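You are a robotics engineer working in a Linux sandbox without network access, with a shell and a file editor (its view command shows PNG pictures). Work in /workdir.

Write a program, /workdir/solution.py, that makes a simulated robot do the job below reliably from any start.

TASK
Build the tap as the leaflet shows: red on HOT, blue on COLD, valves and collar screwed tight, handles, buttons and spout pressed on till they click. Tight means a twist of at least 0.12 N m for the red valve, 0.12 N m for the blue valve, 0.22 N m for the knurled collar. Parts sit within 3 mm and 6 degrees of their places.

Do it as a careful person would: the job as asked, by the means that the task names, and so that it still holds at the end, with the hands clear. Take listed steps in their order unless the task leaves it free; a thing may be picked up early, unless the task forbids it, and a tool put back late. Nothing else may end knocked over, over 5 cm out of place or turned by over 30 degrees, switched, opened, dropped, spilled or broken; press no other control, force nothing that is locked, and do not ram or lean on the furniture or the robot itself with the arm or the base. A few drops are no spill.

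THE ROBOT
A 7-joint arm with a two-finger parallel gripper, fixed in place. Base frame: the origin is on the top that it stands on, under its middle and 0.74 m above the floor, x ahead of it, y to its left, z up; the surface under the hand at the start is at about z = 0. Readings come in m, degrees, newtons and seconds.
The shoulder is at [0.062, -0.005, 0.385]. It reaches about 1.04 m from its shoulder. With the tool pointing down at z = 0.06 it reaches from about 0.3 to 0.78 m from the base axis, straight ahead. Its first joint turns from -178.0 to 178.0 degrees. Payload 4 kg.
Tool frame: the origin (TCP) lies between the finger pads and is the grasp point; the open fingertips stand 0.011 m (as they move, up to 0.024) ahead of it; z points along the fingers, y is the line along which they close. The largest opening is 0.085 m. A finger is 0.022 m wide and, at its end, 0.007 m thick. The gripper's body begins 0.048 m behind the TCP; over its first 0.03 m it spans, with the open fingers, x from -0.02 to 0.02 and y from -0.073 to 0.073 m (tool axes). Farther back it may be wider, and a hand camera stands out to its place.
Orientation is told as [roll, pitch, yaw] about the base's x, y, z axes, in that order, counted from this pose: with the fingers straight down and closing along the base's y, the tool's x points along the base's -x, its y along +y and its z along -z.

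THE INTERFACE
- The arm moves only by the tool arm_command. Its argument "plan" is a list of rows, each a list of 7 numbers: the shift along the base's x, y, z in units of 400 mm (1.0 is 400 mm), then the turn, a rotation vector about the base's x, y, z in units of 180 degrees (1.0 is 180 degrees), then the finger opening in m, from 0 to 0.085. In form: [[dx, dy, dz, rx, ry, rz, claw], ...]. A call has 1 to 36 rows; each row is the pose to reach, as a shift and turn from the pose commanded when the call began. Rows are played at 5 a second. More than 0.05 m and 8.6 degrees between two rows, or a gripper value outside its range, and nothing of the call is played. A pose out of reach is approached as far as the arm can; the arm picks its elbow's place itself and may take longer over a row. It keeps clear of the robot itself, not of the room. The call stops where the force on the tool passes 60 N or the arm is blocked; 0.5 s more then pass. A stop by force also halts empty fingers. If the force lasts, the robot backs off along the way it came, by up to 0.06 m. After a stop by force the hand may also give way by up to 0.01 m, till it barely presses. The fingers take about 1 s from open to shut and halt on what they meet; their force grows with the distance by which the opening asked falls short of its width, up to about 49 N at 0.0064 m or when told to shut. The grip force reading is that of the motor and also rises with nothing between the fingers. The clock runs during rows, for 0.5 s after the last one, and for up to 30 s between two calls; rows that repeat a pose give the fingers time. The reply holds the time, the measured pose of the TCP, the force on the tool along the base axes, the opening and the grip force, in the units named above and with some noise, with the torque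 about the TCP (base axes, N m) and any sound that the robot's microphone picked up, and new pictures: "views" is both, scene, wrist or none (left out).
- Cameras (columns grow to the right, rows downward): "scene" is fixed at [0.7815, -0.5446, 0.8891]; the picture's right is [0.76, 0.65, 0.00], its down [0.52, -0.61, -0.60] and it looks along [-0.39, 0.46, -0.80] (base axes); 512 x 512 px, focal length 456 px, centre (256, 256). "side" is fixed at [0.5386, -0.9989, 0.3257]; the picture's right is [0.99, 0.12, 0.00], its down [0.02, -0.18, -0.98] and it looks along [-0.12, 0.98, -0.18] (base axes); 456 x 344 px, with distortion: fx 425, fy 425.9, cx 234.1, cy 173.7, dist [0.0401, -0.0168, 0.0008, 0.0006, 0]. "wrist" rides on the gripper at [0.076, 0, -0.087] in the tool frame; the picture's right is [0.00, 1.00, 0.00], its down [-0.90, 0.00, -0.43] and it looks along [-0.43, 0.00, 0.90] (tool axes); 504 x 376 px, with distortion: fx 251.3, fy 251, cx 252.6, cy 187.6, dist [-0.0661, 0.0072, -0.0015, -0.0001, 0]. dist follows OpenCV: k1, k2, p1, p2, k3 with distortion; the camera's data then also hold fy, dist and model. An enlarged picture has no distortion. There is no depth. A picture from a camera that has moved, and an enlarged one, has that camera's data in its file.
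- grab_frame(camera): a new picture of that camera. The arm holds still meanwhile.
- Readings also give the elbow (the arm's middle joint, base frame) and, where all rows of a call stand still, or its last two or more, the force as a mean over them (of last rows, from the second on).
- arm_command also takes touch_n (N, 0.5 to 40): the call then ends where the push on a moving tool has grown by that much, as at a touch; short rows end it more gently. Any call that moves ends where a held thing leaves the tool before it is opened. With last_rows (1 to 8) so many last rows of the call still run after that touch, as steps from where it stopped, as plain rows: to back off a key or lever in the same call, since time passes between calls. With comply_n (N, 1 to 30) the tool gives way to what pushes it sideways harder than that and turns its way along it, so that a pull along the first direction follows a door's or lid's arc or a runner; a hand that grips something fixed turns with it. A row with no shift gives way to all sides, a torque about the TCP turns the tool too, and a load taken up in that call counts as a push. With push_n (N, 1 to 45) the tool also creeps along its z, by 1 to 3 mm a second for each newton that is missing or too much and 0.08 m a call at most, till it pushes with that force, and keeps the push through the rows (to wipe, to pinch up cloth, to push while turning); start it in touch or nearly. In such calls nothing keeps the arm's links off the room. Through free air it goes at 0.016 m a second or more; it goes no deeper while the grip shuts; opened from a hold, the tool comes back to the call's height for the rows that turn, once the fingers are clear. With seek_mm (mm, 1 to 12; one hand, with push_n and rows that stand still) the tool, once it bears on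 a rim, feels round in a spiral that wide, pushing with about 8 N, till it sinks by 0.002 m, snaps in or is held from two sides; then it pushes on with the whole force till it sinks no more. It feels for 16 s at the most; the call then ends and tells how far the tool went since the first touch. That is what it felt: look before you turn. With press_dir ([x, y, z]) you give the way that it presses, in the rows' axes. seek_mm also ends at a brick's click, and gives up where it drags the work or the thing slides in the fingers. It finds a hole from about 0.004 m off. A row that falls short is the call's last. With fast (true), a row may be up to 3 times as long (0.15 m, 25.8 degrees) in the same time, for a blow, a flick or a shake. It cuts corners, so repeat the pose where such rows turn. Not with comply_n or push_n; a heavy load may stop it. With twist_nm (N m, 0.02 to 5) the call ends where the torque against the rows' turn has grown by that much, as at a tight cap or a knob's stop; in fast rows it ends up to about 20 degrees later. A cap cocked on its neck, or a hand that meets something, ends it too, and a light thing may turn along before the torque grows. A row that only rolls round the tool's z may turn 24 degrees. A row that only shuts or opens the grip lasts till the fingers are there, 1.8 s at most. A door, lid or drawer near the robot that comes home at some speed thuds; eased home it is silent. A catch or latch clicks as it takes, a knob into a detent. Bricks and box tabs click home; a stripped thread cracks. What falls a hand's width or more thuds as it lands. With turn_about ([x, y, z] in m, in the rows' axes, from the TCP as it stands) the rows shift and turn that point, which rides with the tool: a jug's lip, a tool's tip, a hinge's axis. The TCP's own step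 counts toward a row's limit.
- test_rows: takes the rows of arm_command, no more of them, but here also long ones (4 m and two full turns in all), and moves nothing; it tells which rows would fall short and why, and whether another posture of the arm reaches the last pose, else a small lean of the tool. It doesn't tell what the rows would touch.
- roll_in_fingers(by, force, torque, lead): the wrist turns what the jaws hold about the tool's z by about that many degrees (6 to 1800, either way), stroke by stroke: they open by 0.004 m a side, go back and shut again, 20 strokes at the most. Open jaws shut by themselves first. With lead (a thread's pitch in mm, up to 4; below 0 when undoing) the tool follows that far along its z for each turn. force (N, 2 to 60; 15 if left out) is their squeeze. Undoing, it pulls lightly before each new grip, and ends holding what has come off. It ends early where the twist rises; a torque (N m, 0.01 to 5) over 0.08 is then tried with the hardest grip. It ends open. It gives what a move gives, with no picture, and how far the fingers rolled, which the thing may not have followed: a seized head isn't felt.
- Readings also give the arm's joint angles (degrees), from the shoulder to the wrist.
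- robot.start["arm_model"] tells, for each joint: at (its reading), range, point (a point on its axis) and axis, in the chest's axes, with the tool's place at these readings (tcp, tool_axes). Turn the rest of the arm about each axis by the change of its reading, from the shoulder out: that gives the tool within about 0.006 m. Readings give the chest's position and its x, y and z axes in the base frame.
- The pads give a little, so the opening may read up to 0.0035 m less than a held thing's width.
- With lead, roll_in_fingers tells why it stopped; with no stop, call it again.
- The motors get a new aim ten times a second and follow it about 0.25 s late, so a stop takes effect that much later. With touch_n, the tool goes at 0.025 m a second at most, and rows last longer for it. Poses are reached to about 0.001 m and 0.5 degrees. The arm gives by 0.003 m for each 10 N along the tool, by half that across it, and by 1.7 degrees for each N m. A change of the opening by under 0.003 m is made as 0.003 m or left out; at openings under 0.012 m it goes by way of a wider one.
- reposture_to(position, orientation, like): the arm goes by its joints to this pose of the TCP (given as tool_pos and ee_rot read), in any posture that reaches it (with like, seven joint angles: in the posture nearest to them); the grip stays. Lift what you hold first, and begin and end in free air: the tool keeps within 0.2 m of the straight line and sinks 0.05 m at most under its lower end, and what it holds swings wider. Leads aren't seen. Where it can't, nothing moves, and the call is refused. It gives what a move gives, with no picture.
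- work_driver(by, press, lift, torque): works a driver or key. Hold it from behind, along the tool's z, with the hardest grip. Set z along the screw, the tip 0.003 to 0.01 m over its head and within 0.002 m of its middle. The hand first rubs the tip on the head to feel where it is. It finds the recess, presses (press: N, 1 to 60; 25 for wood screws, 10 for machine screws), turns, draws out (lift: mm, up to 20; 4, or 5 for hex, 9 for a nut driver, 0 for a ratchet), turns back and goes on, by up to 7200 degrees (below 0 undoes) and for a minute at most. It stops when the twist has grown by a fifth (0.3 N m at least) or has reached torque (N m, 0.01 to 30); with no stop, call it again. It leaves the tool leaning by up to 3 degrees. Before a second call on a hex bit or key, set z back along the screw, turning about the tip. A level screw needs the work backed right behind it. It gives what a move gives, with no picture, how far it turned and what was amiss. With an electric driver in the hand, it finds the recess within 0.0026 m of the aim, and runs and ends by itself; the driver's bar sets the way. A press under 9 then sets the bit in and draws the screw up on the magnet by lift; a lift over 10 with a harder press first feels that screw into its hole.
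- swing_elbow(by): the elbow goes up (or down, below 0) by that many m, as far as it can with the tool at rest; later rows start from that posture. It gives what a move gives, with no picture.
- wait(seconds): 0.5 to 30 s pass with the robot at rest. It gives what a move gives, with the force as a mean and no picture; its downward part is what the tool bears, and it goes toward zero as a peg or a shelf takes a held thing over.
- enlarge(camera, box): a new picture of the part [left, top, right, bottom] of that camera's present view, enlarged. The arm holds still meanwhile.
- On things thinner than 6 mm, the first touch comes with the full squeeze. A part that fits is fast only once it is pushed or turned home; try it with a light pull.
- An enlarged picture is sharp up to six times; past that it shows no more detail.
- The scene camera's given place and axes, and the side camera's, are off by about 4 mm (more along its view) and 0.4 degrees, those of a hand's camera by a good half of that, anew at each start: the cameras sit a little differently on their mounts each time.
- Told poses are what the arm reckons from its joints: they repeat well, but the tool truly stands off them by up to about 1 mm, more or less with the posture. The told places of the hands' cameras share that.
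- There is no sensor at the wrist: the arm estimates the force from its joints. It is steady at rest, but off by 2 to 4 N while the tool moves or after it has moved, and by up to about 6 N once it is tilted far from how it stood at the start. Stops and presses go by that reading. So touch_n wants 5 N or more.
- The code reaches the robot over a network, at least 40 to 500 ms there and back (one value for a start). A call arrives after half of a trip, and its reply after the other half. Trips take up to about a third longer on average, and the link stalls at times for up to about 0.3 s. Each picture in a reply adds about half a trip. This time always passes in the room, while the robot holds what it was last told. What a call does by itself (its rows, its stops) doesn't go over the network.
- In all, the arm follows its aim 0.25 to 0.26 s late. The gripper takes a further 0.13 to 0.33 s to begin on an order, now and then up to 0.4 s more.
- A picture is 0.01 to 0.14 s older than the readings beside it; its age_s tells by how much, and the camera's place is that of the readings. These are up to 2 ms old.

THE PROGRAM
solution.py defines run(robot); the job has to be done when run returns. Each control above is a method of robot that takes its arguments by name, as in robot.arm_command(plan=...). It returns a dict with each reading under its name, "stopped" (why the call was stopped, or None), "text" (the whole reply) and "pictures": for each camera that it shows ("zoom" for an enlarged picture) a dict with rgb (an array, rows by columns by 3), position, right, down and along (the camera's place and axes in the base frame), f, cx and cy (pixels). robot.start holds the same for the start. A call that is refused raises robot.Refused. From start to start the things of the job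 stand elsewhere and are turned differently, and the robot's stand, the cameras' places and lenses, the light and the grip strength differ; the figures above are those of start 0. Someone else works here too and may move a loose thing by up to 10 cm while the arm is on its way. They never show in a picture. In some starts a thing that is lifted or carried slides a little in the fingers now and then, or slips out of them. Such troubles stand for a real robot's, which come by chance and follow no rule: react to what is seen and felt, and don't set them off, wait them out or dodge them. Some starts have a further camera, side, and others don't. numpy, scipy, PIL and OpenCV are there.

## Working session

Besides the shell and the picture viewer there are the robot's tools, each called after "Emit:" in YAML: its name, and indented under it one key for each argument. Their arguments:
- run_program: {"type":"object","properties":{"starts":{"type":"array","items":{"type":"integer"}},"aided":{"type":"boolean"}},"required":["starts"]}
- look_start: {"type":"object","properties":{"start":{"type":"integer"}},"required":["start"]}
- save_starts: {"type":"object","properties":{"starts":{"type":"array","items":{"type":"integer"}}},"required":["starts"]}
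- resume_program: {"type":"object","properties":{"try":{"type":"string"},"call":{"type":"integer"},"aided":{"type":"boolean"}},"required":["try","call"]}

Start 0 reads:
time: 0.0
tool_pos: [0.5404, -0.0589, 0.2811]
ee_rot: [0.0, 0.0, 0.1]
force: [0.0, 0.0, 0.0]
ft_torque: [0.0, 0.0, 0.0]
gripper_width: 0.0853
finger_force: 0.1
joint angles: [20.4, 35.1, 44.5, 91.0, -26.4, 64.8, -149.6]
elbow: [0.293, 0.079, 0.7271]
chest position: [0.0, 0.0, 0.3847]
chest axes: [[1.0, 0.0002, 0.0], [-0.0002, 1.0, 0.0], [0.0, 0.0, 1.0]]
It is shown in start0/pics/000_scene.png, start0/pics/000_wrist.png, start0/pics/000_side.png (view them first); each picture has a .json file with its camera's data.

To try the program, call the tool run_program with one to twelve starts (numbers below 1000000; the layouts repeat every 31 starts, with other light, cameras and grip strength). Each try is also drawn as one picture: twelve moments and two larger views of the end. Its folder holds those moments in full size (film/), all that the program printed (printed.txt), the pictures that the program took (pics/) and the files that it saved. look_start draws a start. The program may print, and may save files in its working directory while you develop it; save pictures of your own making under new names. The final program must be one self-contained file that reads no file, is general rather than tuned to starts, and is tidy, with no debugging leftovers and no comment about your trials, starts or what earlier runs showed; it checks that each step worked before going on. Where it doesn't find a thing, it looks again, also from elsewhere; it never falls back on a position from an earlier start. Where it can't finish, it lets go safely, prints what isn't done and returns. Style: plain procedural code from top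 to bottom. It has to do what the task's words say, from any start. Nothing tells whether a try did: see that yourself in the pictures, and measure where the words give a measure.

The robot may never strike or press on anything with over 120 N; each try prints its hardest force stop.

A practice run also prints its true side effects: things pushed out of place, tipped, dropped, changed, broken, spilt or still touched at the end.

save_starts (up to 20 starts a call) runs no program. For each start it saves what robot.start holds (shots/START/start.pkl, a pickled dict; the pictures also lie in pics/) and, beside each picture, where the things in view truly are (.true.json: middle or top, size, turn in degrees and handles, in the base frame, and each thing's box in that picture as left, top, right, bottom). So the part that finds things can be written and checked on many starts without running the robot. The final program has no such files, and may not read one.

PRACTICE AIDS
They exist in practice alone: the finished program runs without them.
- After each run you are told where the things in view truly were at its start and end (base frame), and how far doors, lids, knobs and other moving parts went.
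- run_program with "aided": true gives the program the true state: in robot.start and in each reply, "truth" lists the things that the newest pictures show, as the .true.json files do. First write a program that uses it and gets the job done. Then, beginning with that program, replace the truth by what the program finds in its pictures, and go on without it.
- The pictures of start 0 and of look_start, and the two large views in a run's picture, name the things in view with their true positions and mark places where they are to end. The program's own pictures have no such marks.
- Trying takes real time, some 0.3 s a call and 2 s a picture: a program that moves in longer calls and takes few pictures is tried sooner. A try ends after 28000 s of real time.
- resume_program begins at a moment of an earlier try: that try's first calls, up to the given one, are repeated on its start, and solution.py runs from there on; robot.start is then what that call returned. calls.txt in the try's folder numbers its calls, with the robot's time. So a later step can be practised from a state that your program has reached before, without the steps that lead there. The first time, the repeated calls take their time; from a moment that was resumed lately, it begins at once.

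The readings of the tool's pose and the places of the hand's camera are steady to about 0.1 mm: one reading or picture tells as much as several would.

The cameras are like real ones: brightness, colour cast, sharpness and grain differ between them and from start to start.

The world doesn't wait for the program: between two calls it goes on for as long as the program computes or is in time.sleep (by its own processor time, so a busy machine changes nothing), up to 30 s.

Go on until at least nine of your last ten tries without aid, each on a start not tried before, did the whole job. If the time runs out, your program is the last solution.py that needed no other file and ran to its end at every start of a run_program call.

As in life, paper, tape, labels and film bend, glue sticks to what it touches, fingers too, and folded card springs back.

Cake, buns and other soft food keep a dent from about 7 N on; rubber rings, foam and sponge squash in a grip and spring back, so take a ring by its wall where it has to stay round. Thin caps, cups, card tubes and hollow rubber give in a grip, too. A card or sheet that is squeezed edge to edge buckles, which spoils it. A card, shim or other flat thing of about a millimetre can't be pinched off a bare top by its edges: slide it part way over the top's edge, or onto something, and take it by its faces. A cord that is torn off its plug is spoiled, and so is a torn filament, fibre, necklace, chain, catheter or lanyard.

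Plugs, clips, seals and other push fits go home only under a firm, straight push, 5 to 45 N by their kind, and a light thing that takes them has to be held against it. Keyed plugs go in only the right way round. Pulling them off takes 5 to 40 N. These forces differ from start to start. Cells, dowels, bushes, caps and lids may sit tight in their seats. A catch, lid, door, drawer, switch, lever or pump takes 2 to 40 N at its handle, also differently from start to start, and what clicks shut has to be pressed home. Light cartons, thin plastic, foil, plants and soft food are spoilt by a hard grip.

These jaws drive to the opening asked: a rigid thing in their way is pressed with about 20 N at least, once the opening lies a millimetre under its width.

```bash
cd /workdir && ls -laR . | head -50 && cat start0/pics/*.json
```

```text
.:
total 16
drwxr-xr-x  4 agent agent 4096 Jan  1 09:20 .
drwxr-xr-x 22 root  root  4096 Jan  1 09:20 ..
drwxr-xr-x  2 agent agent 4096 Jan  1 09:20 pics
drwxr-xr-x  3 agent agent 4096 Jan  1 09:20 start0

./pics:
total 8
drwxr-xr-x 2 agent agent 4096 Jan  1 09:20 .
drwxr-xr-x 4 agent agent 4096 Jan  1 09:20 ..

./start0:
total 12
drwxr-xr-x 3 agent agent 4096 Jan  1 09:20 .
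drwxr-xr-x 4 agent agent 4096 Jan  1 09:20 ..
drwxr-xr-x 2 agent agent 4096 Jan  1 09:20 pics

./start0/pics:
total 1004
drwxr-xr-x 2 agent agent   4096 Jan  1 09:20 .
drwxr-xr-x 3 agent agent   4096 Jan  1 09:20 ..
-rw-r--r-- 1 agent agent    197 Jan  1  1970 000_scene.json
-rw-r--r-- 1 agent agent 425846 Jan  1  1970 000_scene.png
-rw-r--r-- 1 agent agent    273 Jan  1  1970 000_side.json
-rw-r--r-- 1 agent agent 296966 Jan  1  1970 000_side.png
-rw-r--r-- 1 agent agent    277 Jan  1  1970 000_wrist.json
-rw-r--r-- 1 agent agent 280146 Jan  1  1970 000_wrist.png
{"position": [0.7815, -0.5446, 0.8891], "right": [0.7634, 0.646, 0.0], "down": [0.5184, -0.6126, -0.5966], "along": [-0.3854, 0.4555, -0.8025], "f": 456.2, "cx": 256.0, "cy": 256.0, "age_s": 0.107}{"position": [0.5386, -0.9989, 0.3257], "right": [0.9922, 0.1244, 0.0], "down": [0.0224, -0.179, -0.9836], "along": [-0.1224, 0.976, -0.1804], "f": 425.0, "cx": 234.1, "cy": 173.7, "fy": 425.9, "dist": [0.0401, -0.0168, 0.0008, 0.0006, 0], "model": "radial", "age_s": 0.11}{"position": [0.4657, -0.0581, 0.3675], "right": [-0.0014, 1.0, -0.0005], "down": [0.9021, 0.0015, 0.4316], "along": [0.4316, 0.0002, -0.9021], "f": 251.3, "cx": 252.6, "cy": 187.6, "fy": 251.0, "dist": [-0.0661, 0.0072, -0.0015, -0.0001, 0], "model": "radial", "age_s": 0.096}
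```

View /workdir/start0/pics/000_scene.png

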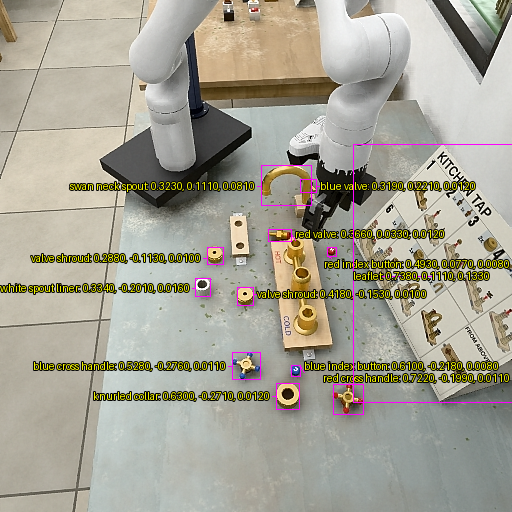

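View /workdir/start0/pics/000_wrist.png

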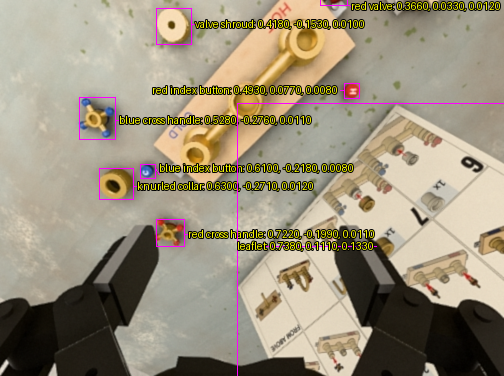

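View /workdir/start0/pics/000_side.png

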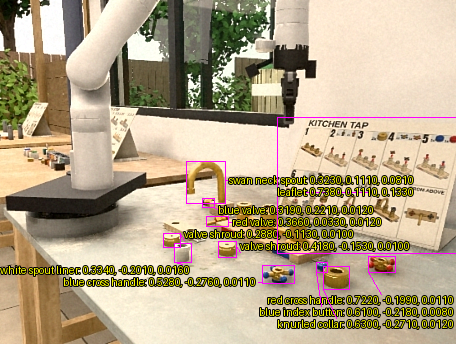

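Emit:
save_starts:
  starts: [0,1,2,3,4,5,6,7,8,9,10,11,12,13,14,15]

```text
shots/0: start.pkl, pics/000_scene.true.json, pics/000_wrist.true.json, pics/000_side.true.json
shots/1: start.pkl, pics/000_scene.true.json, pics/000_wrist.true.json, pics/000_side.true.json
shots/2: start.pkl, pics/000_scene.true.json, pics/000_wrist.true.json, pics/000_side.true.json
shots/3: start.pkl, pics/000_scene.true.json, pics/000_wrist.true.json, pics/000_side.true.json
shots/4: start.pkl, pics/000_scene.true.json, pics/000_wrist.true.json, pics/000_side.true.json
shots/5: start.pkl, pics/000_scene.true.json, pics/000_wrist.true.json, pics/000_side.true.json
shots/6: start.pkl, pics/000_scene.true.json, pics/000_wrist.true.json, pics/000_side.true.json
shots/7: start.pkl, pics/000_scene.true.json, pics/000_wrist.true.json, pics/000_side.true.json
shots/8: start.pkl, pics/000_scene.true.json, pics/000_wrist.true.json, pics/000_side.true.json
shots/9: start.pkl, pics/000_scene.true.json, pics/000_wrist.true.json, pics/000_side.true.json
shots/10: start.pkl, pics/000_scene.true.json, pics/000_wrist.true.json, pics/000_side.true.json
shots/11: start.pkl, pics/000_scene.true.json, pics/000_wrist.true.json, pics/000_side.true.json
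shots/12: start.pkl, pics/000_scene.true.json, pics/000_wrist.true.json, pics/000_side.true.json
shots/13: start.pkl, pics/000_scene.true.json, pics/000_wrist.true.json, pics/000_side.true.json
shots/14: start.pkl, pics/000_scene.true.json, pics/000_wrist.true.json, pics/000_side.true.json
shots/15: start.pkl, pics/000_scene.true.json, pics/000_wrist.true.json, pics/000_side.true.json
```

```bash
cd /workdir && nproc && free -g && python3 -c "
import sys; print(sys.version)
import cv2, numpy, scipy, PIL; print(cv2.__version__, numpy.__version__, scipy.__version__, PIL.__version__)"; pip list 2>/dev/null
```

```text
2
               total        used        free      shared  buff/cache   available
Mem:               3           0           3           0           0           3
Swap:              0           0           0
3.13.15 (main, Aug  5 2026, 12:25:43) [GCC 15.3.0]
4.12.0 2.3.5 1.16.1 12.3.0
```

```bash
cd /workdir && ls shots/0 shots/0/pics; cat shots/0/pics/000_scene.true.json; echo; python3 -c "
import pickle
s=pickle.load(open('shots/0/start.pkl','rb'))
for k,v in s.items():
    if k=='pictures':
        for c,p in v.items(): print(c,{a:(b.shape if a=='rgb' else b) for a,b in p.items()})
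    else: print(k,':',v)
"; which gcc g++ cc clang; python3 -c "help('modules')" 2>/dev/null | head -120
```

```text
shots/0:
pics
start.pkl

shots/0/pics:
000_scene.json
000_scene.png
000_scene.true.json
000_side.json
000_side.png
000_side.true.json
000_wrist.json
000_wrist.png
000_wrist.true.json
{"time_s": 0.0, "things": [{"name": "valve shroud", "centre": [0.418, -0.153, 0.01], "size": [0.037, 0.037, 0.02], "yaw": -159.0, "tilt": 0, "foot_top_z": [0.0, 0.02], "box": [237, 287, 253, 305]}, {"name": "valve shroud", "centre": [0.288, -0.113, 0.01], "size": [0.037, 0.037, 0.02], "yaw": -117.0, "tilt": 0, "foot_top_z": [0.0, 0.02], "box": [207, 247, 223, 264]}, {"name": "white spout liner", "centre": [0.334, -0.201, 0.016], "size": [0.032, 0.032, 0.031], "yaw": -24.0, "tilt": 0, "foot_top_z": [0.0, 0.031], "box": [195, 278, 210, 296]}, {"name": "red valve", "centre": [0.366, 0.033, 0.012], "size": [0.028, 0.024, 0.056], "yaw": -64.0, "tilt": 99, "foot_top_z": [-0.004, 0.029], "box": [268, 229, 291, 241]}, {"name": "red cross handle", "centre": [0.722, -0.199, 0.011], "size": [0.058, 0.058, 0.022], "yaw": 116.0, "tilt": 0, "foot_top_z": [0.0, 0.022], "box": [333, 384, 363, 414]}, {"name": "red index button", "centre": [0.493, 0.077, 0.008], "size": [0.019, 0.019, 0.016], "yaw": -177.0, "tilt": 0, "foot_top_z": [0.0, 0.016], "box": [327, 247, 336, 256]}, {"name": "blue valve", "centre": [0.319, 0.221, 0.012], "size": [0.028, 0.024, 0.056], "yaw": 71.0, "tilt": 90, "foot_top_z": [0.0, 0.024], "box": [300, 179, 316, 192]}, {"name": "blue cross handle", "centre": [0.528, -0.276, 0.011], "size": [0.058, 0.058, 0.022], "yaw": 23.0, "tilt": 0, "foot_top_z": [0.0, 0.022], "box": [232, 352, 260, 379]}, {"name": "blue index button", "centre": [0.61, -0.218, 0.008], "size": [0.019,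 0.019, 0.016], "yaw": -176.0, "tilt": 0, "foot_top_z": [0.0, 0.016], "box": [291, 365, 300, 376]}, {"name": "knurled collar", "centre": [0.63, -0.271, 0.012], "size": [0.043, 0.043, 0.024], "yaw": -135.0, "tilt": 0, "foot_top_z": [0.0, 0.024], "box": [276, 383, 299, 409]}, {"name": "swan neck spout", "centre": [0.323, 0.111, 0.081], "size": [0.024, 0.126, 0.158], "yaw": -45.0, "tilt": 3, "foot_top_z": [-0.001, 0.163], "box": [261, 165, 311, 205]}, {"name": "leaflet", "centre": [0.738, 0.111, 0.133], "size": [0.42, 0.193, 0.265], "yaw": -33.0, "tilt": 0, "foot_top_z": [0.0, 0.265], "box": [353, 144, 512, 402]}]}
stopped : None
text : time: 0.0
tool_pos: [0.5404, -0.0589, 0.2811]
ee_rot: [0.0, 0.0, 0.1]
force: [0.0, 0.0, 0.0]
ft_torque: [0.0, 0.0, 0.0]
gripper_width: 0.0853
finger_force: 0.1
joint angles: [20.4, 35.1, 44.5, 91.0, -26.4, 64.8, -149.6]
elbow: [0.293, 0.079, 0.7271]
chest position: [0.0, 0.0, 0.3847]
chest axes: [[1.0, 0.0002, 0.0], [-0.0002, 1.0, 0.0], [0.0, 0.0, 1.0]]
time : 0.0
tool_pos : [0.5404, -0.0589, 0.2811]
ee_rot : [0.0, 0.0, 0.1]
force : [0.0, 0.0, 0.0]
ft_torque : [0.0, 0.0, 0.0]
gripper_width : 0.0853
finger_force : 0.1
joint angles : [20.4, 35.1, 44.5, 91.0, -26.4, 64.8, -149.6]
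elbow : [0.293, 0.079, 0.7271]
chest position : [0.0, 0.0, 0.3847]
chest axes : [[1.0, 0.0002, 0.0], [-0.0002, 1.0, 0.0], [0.0, 0.0, 1.0]]
scene {'position': array([ 0.7815, -0.5446,  0.8891]), 'right': array([0.7634, 0.646 , 0.    ]), 'down': array([ 0.5184, -0.6126, -0.5966]), 'along': array([-0.3854,  0.4555, -0.8025]), 'f': 456.2, 'cx': 256.0, 'cy': 256.0, 'age_s': 0.107, 'rgb': (512, 512, 3)}
wrist {'position': array([ 0.4657, -0.0581,  0.3675]), 'right': array([-1.4e-03,  1.0e+00, -5.0e-04]), 'down': array([0.9021, 0.0015, 0.4316]), 'along': array([ 4.316e-01,  2.000e-04, -9.021e-01]), 'f': 251.3, 'cx': 252.6, 'cy': 187.6, 'fy': 251.0, 'dist': array([-0.0661,  0.0072, -0.0015, -0.0001,  0.    ]), 'model': 'radial', 'age_s': 0.096, 'rgb': (376, 504, 3)}
side {'position': array([ 0.5386, -0.9989,  0.3257]), 'right': array([0.9922, 0.1244, 0.    ]), 'down': array([ 0.0224, -0.179 , -0.9836]), 'along': array([-0.1224,  0.976 , -0.1804]), 'f': 425.0, 'cx': 234.1, 'cy': 173.7, 'fy': 425.9, 'dist': array([ 0.0401, -0.0168,  0.0008,  0.0006,  0.    ]), 'model': 'radial', 'age_s': 0.11, 'rgb': (344, 456, 3)}
arm_model : {'at': [20.41, 35.09, 44.5, 91.04, -26.43, 64.83, -149.62], 'range': [[-175.0, 175.0], [-126.0, 126.0], [-175.0, 175.0], [2.0, 145.0], [-175.0, 175.0], [-117.0, 117.0], [-175.0, 175.0]], 'point': [[0.06, 0.0, -0.1283], [0.0619, -0.005, 0.0], [0.1774, 0.0312, 0.1722], [0.2926, 0.0789, 0.3418], [0.4574, -0.0108, 0.2506], [0.5402, -0.0591, 0.2056], [0.5404, -0.059, 0.0382]], 'axis': [[0.0, 0.0, 1.0], [-0.3487, 0.9372, 0.0], [-0.5388, -0.2005, -0.8182], [0.2888, 0.8685, -0.4029], [-0.7815, 0.4569, 0.4248], [0.5048, 0.8633, 0.0001], [-0.0005, 0.0002, 1.0]], 'slides': [False, False, False, False, False, False, False], 'tcp': [0.5405, -0.059, -0.1039], 'tool_axes':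 [[-1.0, -0.001, -0.0005], [-0.001, 1.0, -0.0002], [0.0005, -0.0002, -1.0]]}

Please wait a moment while I gather a list of all available modules...

OpenGL              _stat               fcntl               readline
PIL                 _statistics         filecmp             reprlib
__future__          _string             fileinput           resource
__hello__           _strptime           fnmatch             rlcompleter
__phello__          _struct             fractions           robot_link
_abc                _suggestions        fsspec              runpy
_aix_support        _symtable           ftplib              sched
_android_support    _sysconfig          functools           scipy
_apple_support      _sysconfigdata__linux_x86_64-linux-gnu gc                  secrets
_ast                _testbuffer         genericpath         select
_asyncio            _testcapi           getopt              selectors
_bisect             _testclinic         getpass             shelve
_blake2             _testclinic_limited gettext             shlex
_bz2                _testexternalinspection glfw                shutil
_codecs             _testimportmultiple glob                signal
_codecs_cn          _testinternalcapi   graphlib            site
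_codecs_hk          _testlimitedcapi    grp                 smtplib
_codecs_iso2022     _testmultiphase     gzip                socket
_codecs_jp          _testsinglephase    hashlib             socketserver
_codecs_kr          _thread             heapq               sqlite3
_codecs_tw          _threading_local    hmac                sre_compile
_collections        _tokenize           html                sre_constants
_collections_abc    _tracemalloc        http                sre_parse
_colorize           _typing             idlelib             ssl
_compat_pickle      _uuid               imaplib             stat
_compression        _warnings           importlib           statistics
_contextvars        _weakref            importlib_resources string
_csv                _weakrefset         inspect             stringprep
_ctypes             _xxtestfuzz         io                  struct
_ctypes_test        _zoneinfo           ipaddress           subprocess
_curses             abc                 itertools           symtable
_curses_panel       absl                json                sys
_datetime           antigravity         keyword             sysconfig
_dbm                argparse            linecache           syslog
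_decimal            array               locale              tabnanny
_elementtree        ast                 logging             tarfile
_functools          asyncio             lzma                tempfile
_gdbm               atexit              mailbox             termios
_hashlib            base64              marshal             test
_heapq              bdb                 math                textwrap
_imp                binascii            mimetypes           this
_interpchannels     bisect              mmap                threading
_interpqueues       builtins            modulefinder        time
_interpreters       bz2                 mujoco              timeit
_io                 cProfile            multiprocessing     tkinter
_ios_support        calendar            netrc               token
_json               cmath               ntpath              tokenize
_locale             cmd                 nturl2path          tomllib
_lsprof             code                numbers             trace
_lzma               codecs              numpy               traceback
_markupbase         codeop              opcode              tracemalloc
_md5                collections         operator            tty
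_multibytecodec     colorsys            optparse            turtle
_multiprocessing    compileall          os                  turtledemo
_opcode             concurrent          pathlib             types
_opcode_metadata    configparser        pdb                 typing
_operator           contextlib          pickle              typing_extensions
_osx_support        contextvars         pickletools         unicodedata
_pickle             copy                pkgutil             unittest
_posixshmem         copyreg             platform            urllib
_posixsubprocess    csv                 plistlib            uuid
_py_abc             ctypes              poplib              venv
_pydatetime         curses              posix               warnings
_pydecimal          cv2                 posixpath           wave
_pyio               dataclasses         pprint              weakref
_pylong             datetime            profile             webbrowser
_pyrepl             dbm                 pstats              wsgiref
_queue              decimal             pty                 xml
_random             difflib             pwd                 xmlrpc
_sha1               dis                 py_compile          xxlimited
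_sha2               doctest             pyclbr              xxlimited_35
_sha3               email               pydoc               xxsubtype
_signal             encodings           pydoc_data          zipapp
_sitebuiltins       ensurepip           pyexpat             zipfile
_socket             enum                queue               zipimport
_sqlite3            errno               quopri              zipp
_sre                etils               random              zlib
_ssl                faulthandler        re                  zoneinfo

Enter any module name to get more help.  Or, type "modules spam" to search
for modules whose name or summary contain the string "spam".
which: no gcc in (/usr/local/sbin:/usr/local/bin:/usr/sbin:/usr/bin:/sbin:/bin)
which: no g++ in (/usr/local/sbin:/usr/local/bin:/usr/sbin:/usr/bin:/sbin:/bin)
which: no cc in (/usr/local/sbin:/usr/local/bin:/usr/sbin:/usr/bin:/sbin:/bin)
which: no clang in (/usr/local/sbin:/usr/local/bin:/usr/sbin:/usr/bin:/sbin:/bin)
```

```bash
cd /workdir && cat > solution.py <<'EOF'
def run(robot):
    for cam, box in [("scene",[350,140,512,302]),("scene",[350,250,512,412]),("side",[270,110,456,260]),("side",[290,115,380,195]),("side",[366,115,456,195]),("side",[280,175,370,255]),("side",[366,175,456,255]),
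                     ("scene",[190,150,350,310]),("scene",[220,280,380,440]),("side",[150,150,280,280]),("side",[250,200,410,300])]:
        r = robot.enlarge(camera=cam, box=box)
        p = r["pictures"]["zoom"]
        print(r["text"], {k:(v.shape if k=="rgb" else v) for k,v in p.items()})
EOF
python3 - <<'EOF'
from PIL import Image
import pickle, numpy as np
ims=[pickle.load(open(f'/workdir/shots/{i}/start.pkl','rb'))['pictures']['scene']['rgb'] for i in range(16)]
for k in range(2):
    Image.fromarray(np.vstack([np.hstack(ims[k*8+j*4:k*8+j*4+4]) for j in range(2)])).save(f'/tmp/m{k}.png')
EOF
```

```text
(no output)
```

Emit:
run_program:
  starts: [0]
  aided: true

```text
start 0: the program ran to its end; ended at 7 s after 11 calls; force stops 0; side effects: none; picture: runs/002_start0/film.png
truly, at the start (base frame, m): valve shroud middle [0.418, -0.153, 0.01], turned -159.0 degrees; valve shroud middle [0.288, -0.113, 0.01], turned -117.0 degrees; white spout liner middle [0.334, -0.201, 0.016], turned -24.0 degrees; red valve middle [0.366, 0.033, 0.012], turned -64.0 degrees; red cross handle middle [0.722, -0.199, 0.011], turned 116.0 degrees; red index button middle [0.493, 0.077, 0.008], turned -177.0 degrees; blue valve middle [0.319, 0.221, 0.012], turned 71.0 degrees; blue cross handle middle [0.528, -0.276, 0.011], turned 23.0 degrees; blue index button middle [0.61, -0.218, 0.008], turned -176.0 degrees; knurled collar middle [0.63, -0.271, 0.012], turned -135.0 degrees; swan neck spout middle [0.323, 0.111, 0.081], turned -45.0 degrees; leaflet middle [0.738, 0.111, 0.133], turned -33.0 degrees
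truly, at the end (base frame, m): valve shroud middle [0.418, -0.153, 0.01], turned -159.0 degrees; valve shroud middle [0.288, -0.113, 0.01], turned -117.0 degrees; white spout liner middle [0.334, -0.201, 0.016], turned -24.0 degrees; red valve middle [0.366, 0.033, 0.012], turned -64.0 degrees; red cross handle middle [0.722, -0.199, 0.011], turned 116.0 degrees; red index button middle [0.493, 0.077, 0.008], turned -177.0 degrees; blue valve middle [0.319, 0.221, 0.012], turned 71.0 degrees; blue cross handle middle [0.528, -0.276, 0.011], turned 23.0 degrees; blue index button middle [0.61, -0.218, 0.008], turned -176.0 degrees; knurled collar middle [0.63, -0.271, 0.012], turned -135.0 degrees; swan neck spout middle [0.323, 0.111, 0.081], turned -45.0 degrees; leaflet middle [0.738, 0.111, 0.133], turned -33.0 degrees
f': 986.7, 'cx': -68.6, 'cy': 147.3, 'age_s': 0.083, 'rgb': (347, 456, 3)}
4.35 times; it has an f, cx and cy of its own {'position': array([ 0.5386, -0.9989,  0.3257]), 'right': array([0.9922, 0.1244, 0.    ]), 'down': array([ 0.0224, -0.179 , -0.9836]), 'along': array([-0.1224,  0.976 , -0.1804]), 'f': 1848.6, 'cx': -209.2, 'cy': 254.3, 'age_s': 0.111, 'rgb': (347, 456, 3)}
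4.36 times; it has an f, cx and cy of its own {'position': array([ 0.5386, -0.9989,  0.3257]), 'right': array([0.9922, 0.1244, 0.    ]), 'down': array([ 0.0224, -0.179 , -0.9836]), 'along': array([-0.1224,  0.976 , -0.1804]), 'f': 1854.3, 'cx': -537.5, 'cy': 254.4, 'age_s': 0.096, 'rgb': (347, 456, 3)}
4.35 times; it has an f, cx and cy of its own {'position': array([ 0.5386, -0.9989,  0.3257]), 'right': array([0.9922, 0.1244, 0.    ]), 'down': array([ 0.0224, -0.179 , -0.9836]), 'along': array([-0.1224,  0.976 , -0.1804]), 'f': 1848.6, 'cx': -165.8, 'cy': -5.5, 'age_s': 0.097, 'rgb': (347, 456, 3)}
4.37 times; it has an f, cx and cy of its own {'position': array([ 0.5386, -0.9989,  0.3257]), 'right': array([0.9922, 0.1244, 0.    ]), 'down': array([ 0.0224, -0.179 , -0.9836]), 'along': array([-0.1224,  0.976 , -0.1804]), 'f': 1856.2, 'cx': -538.1, 'cy': -5.5, 'age_s': 0.085, 'rgb': (347, 456, 3)}
3.20 times; it has an f, cx and cy of its own {'position': array([ 0.7815, -0.5446,  0.8891]), 'right': array([0.7634, 0.646 , 0.    ]), 'down': array([ 0.5184, -0.6126, -0.5966]), 'along': array([-0.3854,  0.4555, -0.8025]), 'f': 1459.7, 'cx': 211.2, 'cy': 339.2, 'age_s': 0.111, 'rgb': (512, 512, 3)}
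3.20 times; it has an f, cx and cy of its own {'position': array([ 0.7815, -0.5446,  0.8891]), 'right': array([0.7634, 0.646 , 0.    ]), 'down': array([ 0.5184, -0.6126, -0.5966]), 'along': array([-0.3854,  0.4555, -0.8025]), 'f': 1459.7, 'cx': 115.2, 'cy': -76.8, 'age_s': 0.112, 'rgb': (512, 512, 3)}
2.68 times; it has an f, cx and cy of its own {'position': array([ 0.5386, -0.9989,  0.3257]), 'right': array([0.9922, 0.1244, 0.    ]), 'down': array([ 0.0224, -0.179 , -0.9836]), 'along': array([-0.1224,  0.976 , -0.1804]), 'f': 1139.4, 'cx': 279.0, 'cy': 63.2, 'age_s': 0.103, 'rgb': (347, 456, 3)}
2.87 times; it has an f, cx and cy of its own {'position': array([ 0.5386, -0.9989,  0.3257]), 'right': array([0.9922, 0.1244, 0.    ]), 'down': array([ 0.0224, -0.179 , -0.9836]), 'along': array([-0.1224,  0.976 , -0.1804]), 'f': 1220.3, 'cx': -45.5, 'cy': -44.2, 'age_s': 0.091, 'rgb': (347, 456, 3)}
```

View /tmp/m0.png

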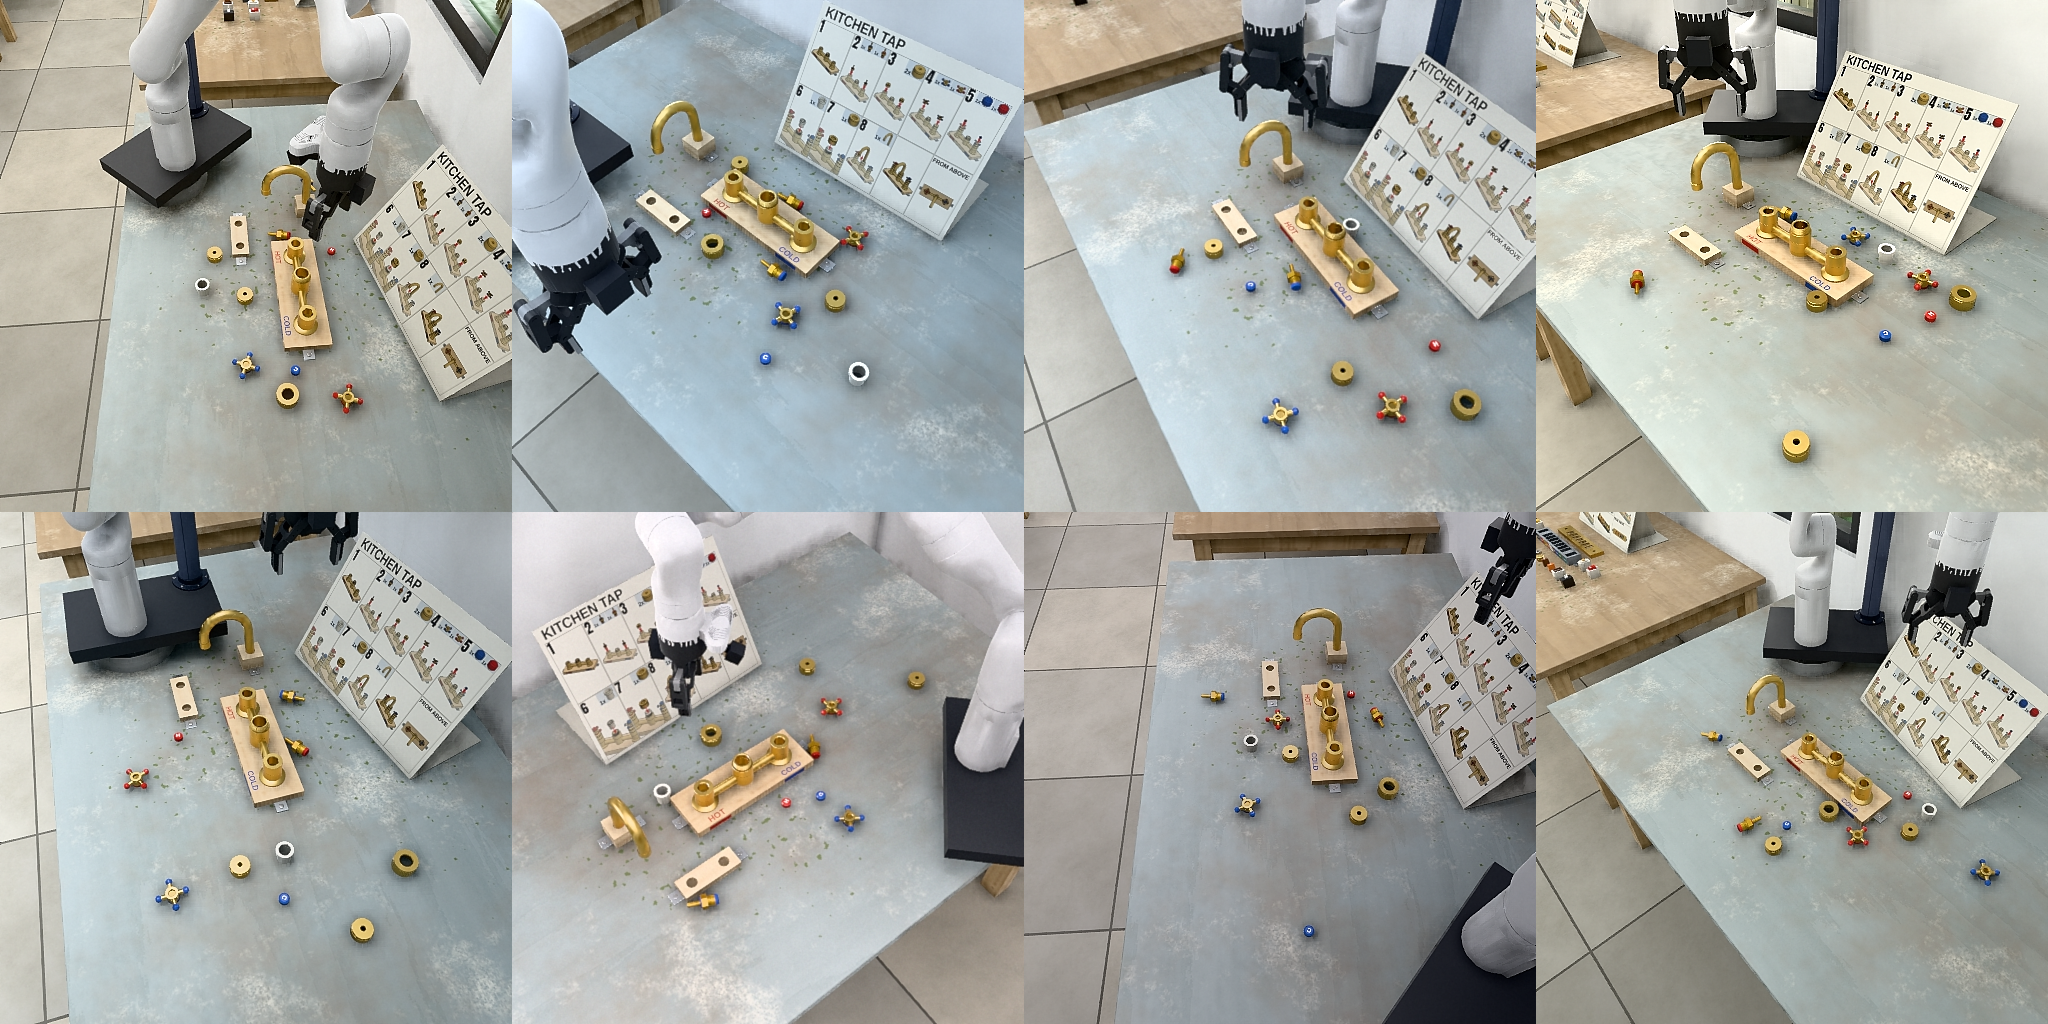

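View /tmp/m1.png

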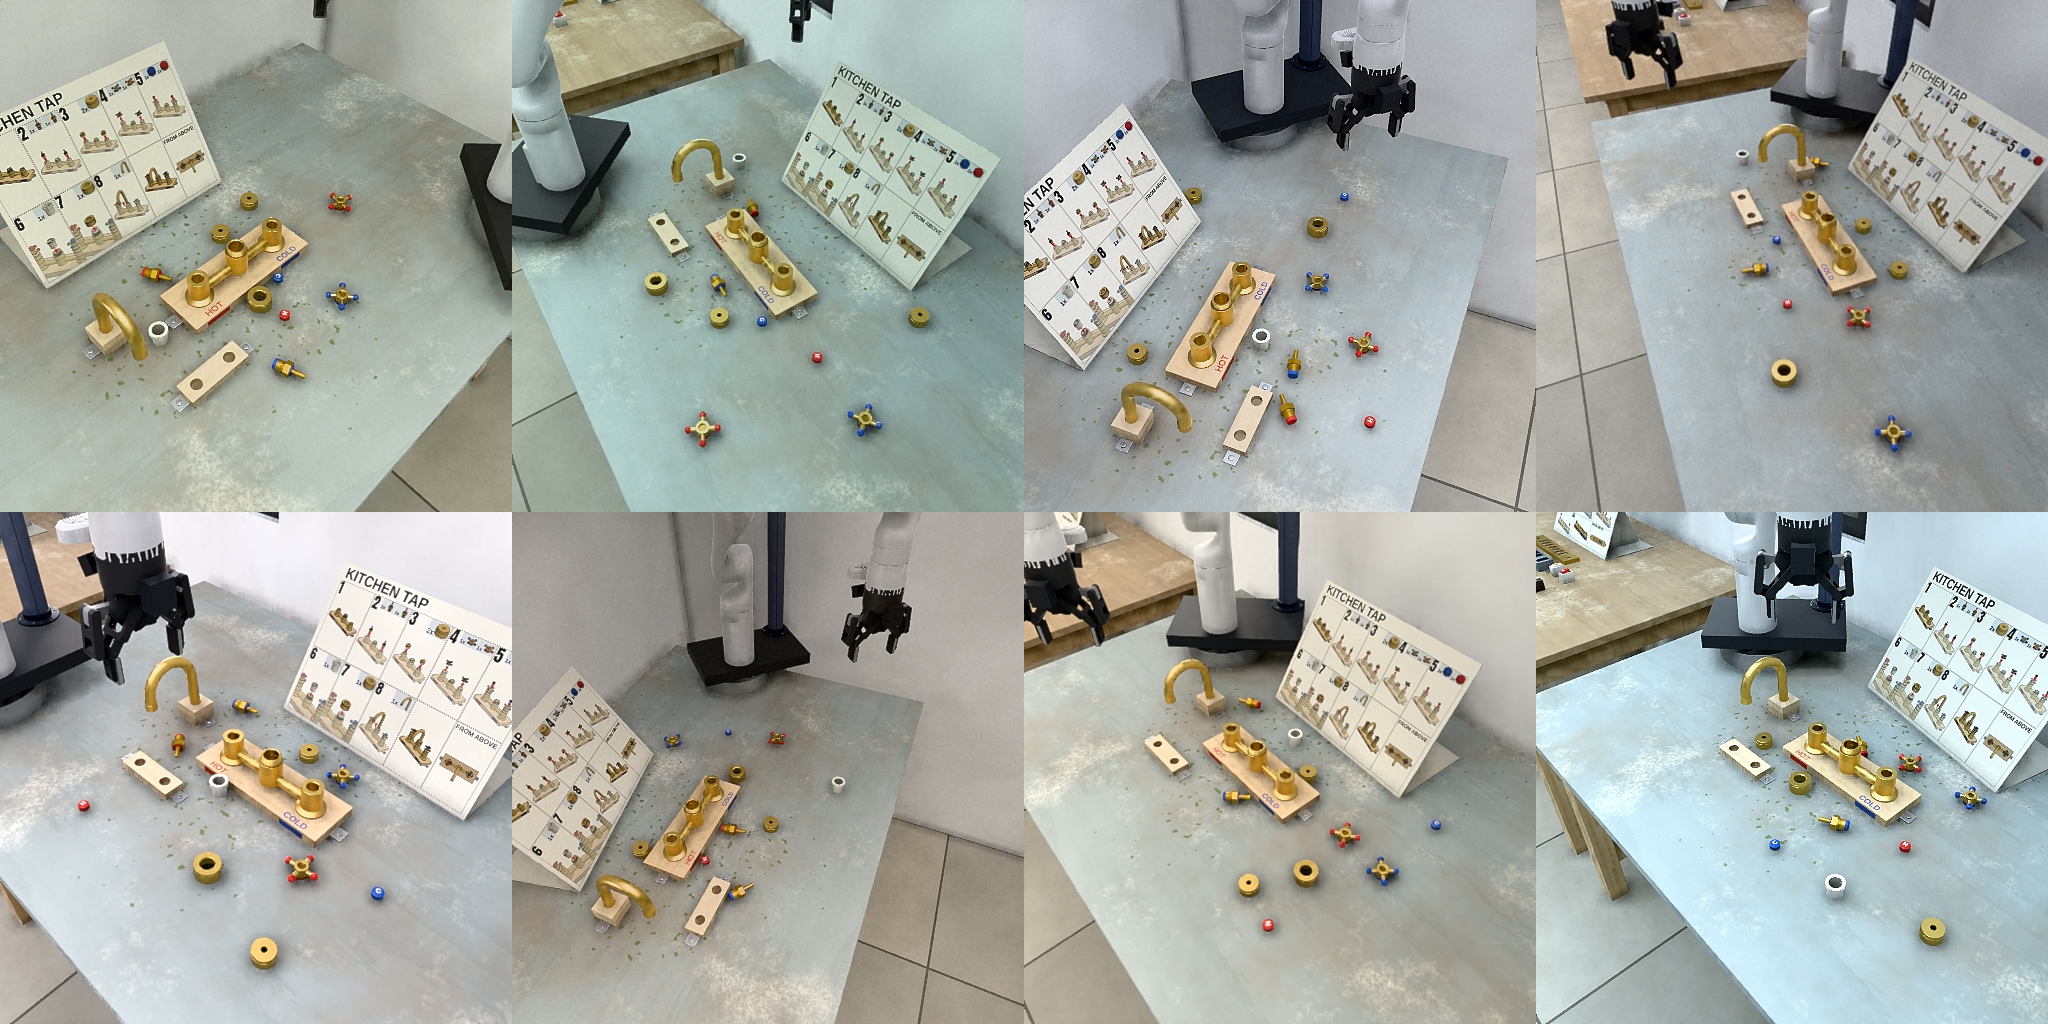

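```bash
cd /workdir && ls runs/002_start0 runs/002_start0/pics; cat runs/002_start0/calls.txt; python3 - <<'EOF'
from PIL import Image
import glob
fs=sorted(glob.glob('/workdir/runs/002_start0/pics/*zoom*.png'))
print(fs)
ims=[Image.open(f) for f in fs]
W=Image.new('RGB',(1824,1388))
for k,i in enumerate([3,4,5,6]):
    W.paste(ims[i].resize((912,694),Image.LANCZOS),((k%2)*912,(k//2)*694))
W.save('/tmp/a.png')
W=Image.new('RGB',(2048,1024))
for k,i in enumerate([7,8]):
    W.paste(ims[i].resize((1024,1024),Image.LANCZOS),((k%2)*1024,0))
W.save('/tmp/b.png')
EOF
```

```text
runs/002_start0:
calls.txt
film
film.png
pics
printed.txt
solution.py

runs/002_start0/pics:
000_scene.json
000_scene.png
000_side.json
000_side.png
000_wrist.json
000_wrist.png
001_zoom.json
001_zoom.png
002_zoom.json
002_zoom.png
003_zoom.json
003_zoom.png
004_zoom.json
004_zoom.png
005_zoom.json
005_zoom.png
006_zoom.json
006_zoom.png
007_zoom.json
007_zoom.png
008_zoom.json
008_zoom.png
009_zoom.json
009_zoom.png
011_zoom.json
011_zoom.png
012_zoom.json
012_zoom.png
1 0.2 s enlarge
2 0.9 s enlarge
3 1.5 s enlarge
4 2.1 s enlarge
5 2.8 s enlarge
6 3.4 s enlarge
7 4.0 s enlarge
8 4.7 s enlarge
9 5.3 s enlarge
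10 5.9 s enlarge
11 6.5 s enlarge
['/workdir/runs/002_start0/pics/001_zoom.png', '/workdir/runs/002_start0/pics/002_zoom.png', '/workdir/runs/002_start0/pics/003_zoom.png', '/workdir/runs/002_start0/pics/004_zoom.png', '/workdir/runs/002_start0/pics/005_zoom.png', '/workdir/runs/002_start0/pics/006_zoom.png', '/workdir/runs/002_start0/pics/007_zoom.png', '/workdir/runs/002_start0/pics/008_zoom.png', '/workdir/runs/002_start0/pics/009_zoom.png', '/workdir/runs/002_start0/pics/011_zoom.png', '/workdir/runs/002_start0/pics/012_zoom.png']
```

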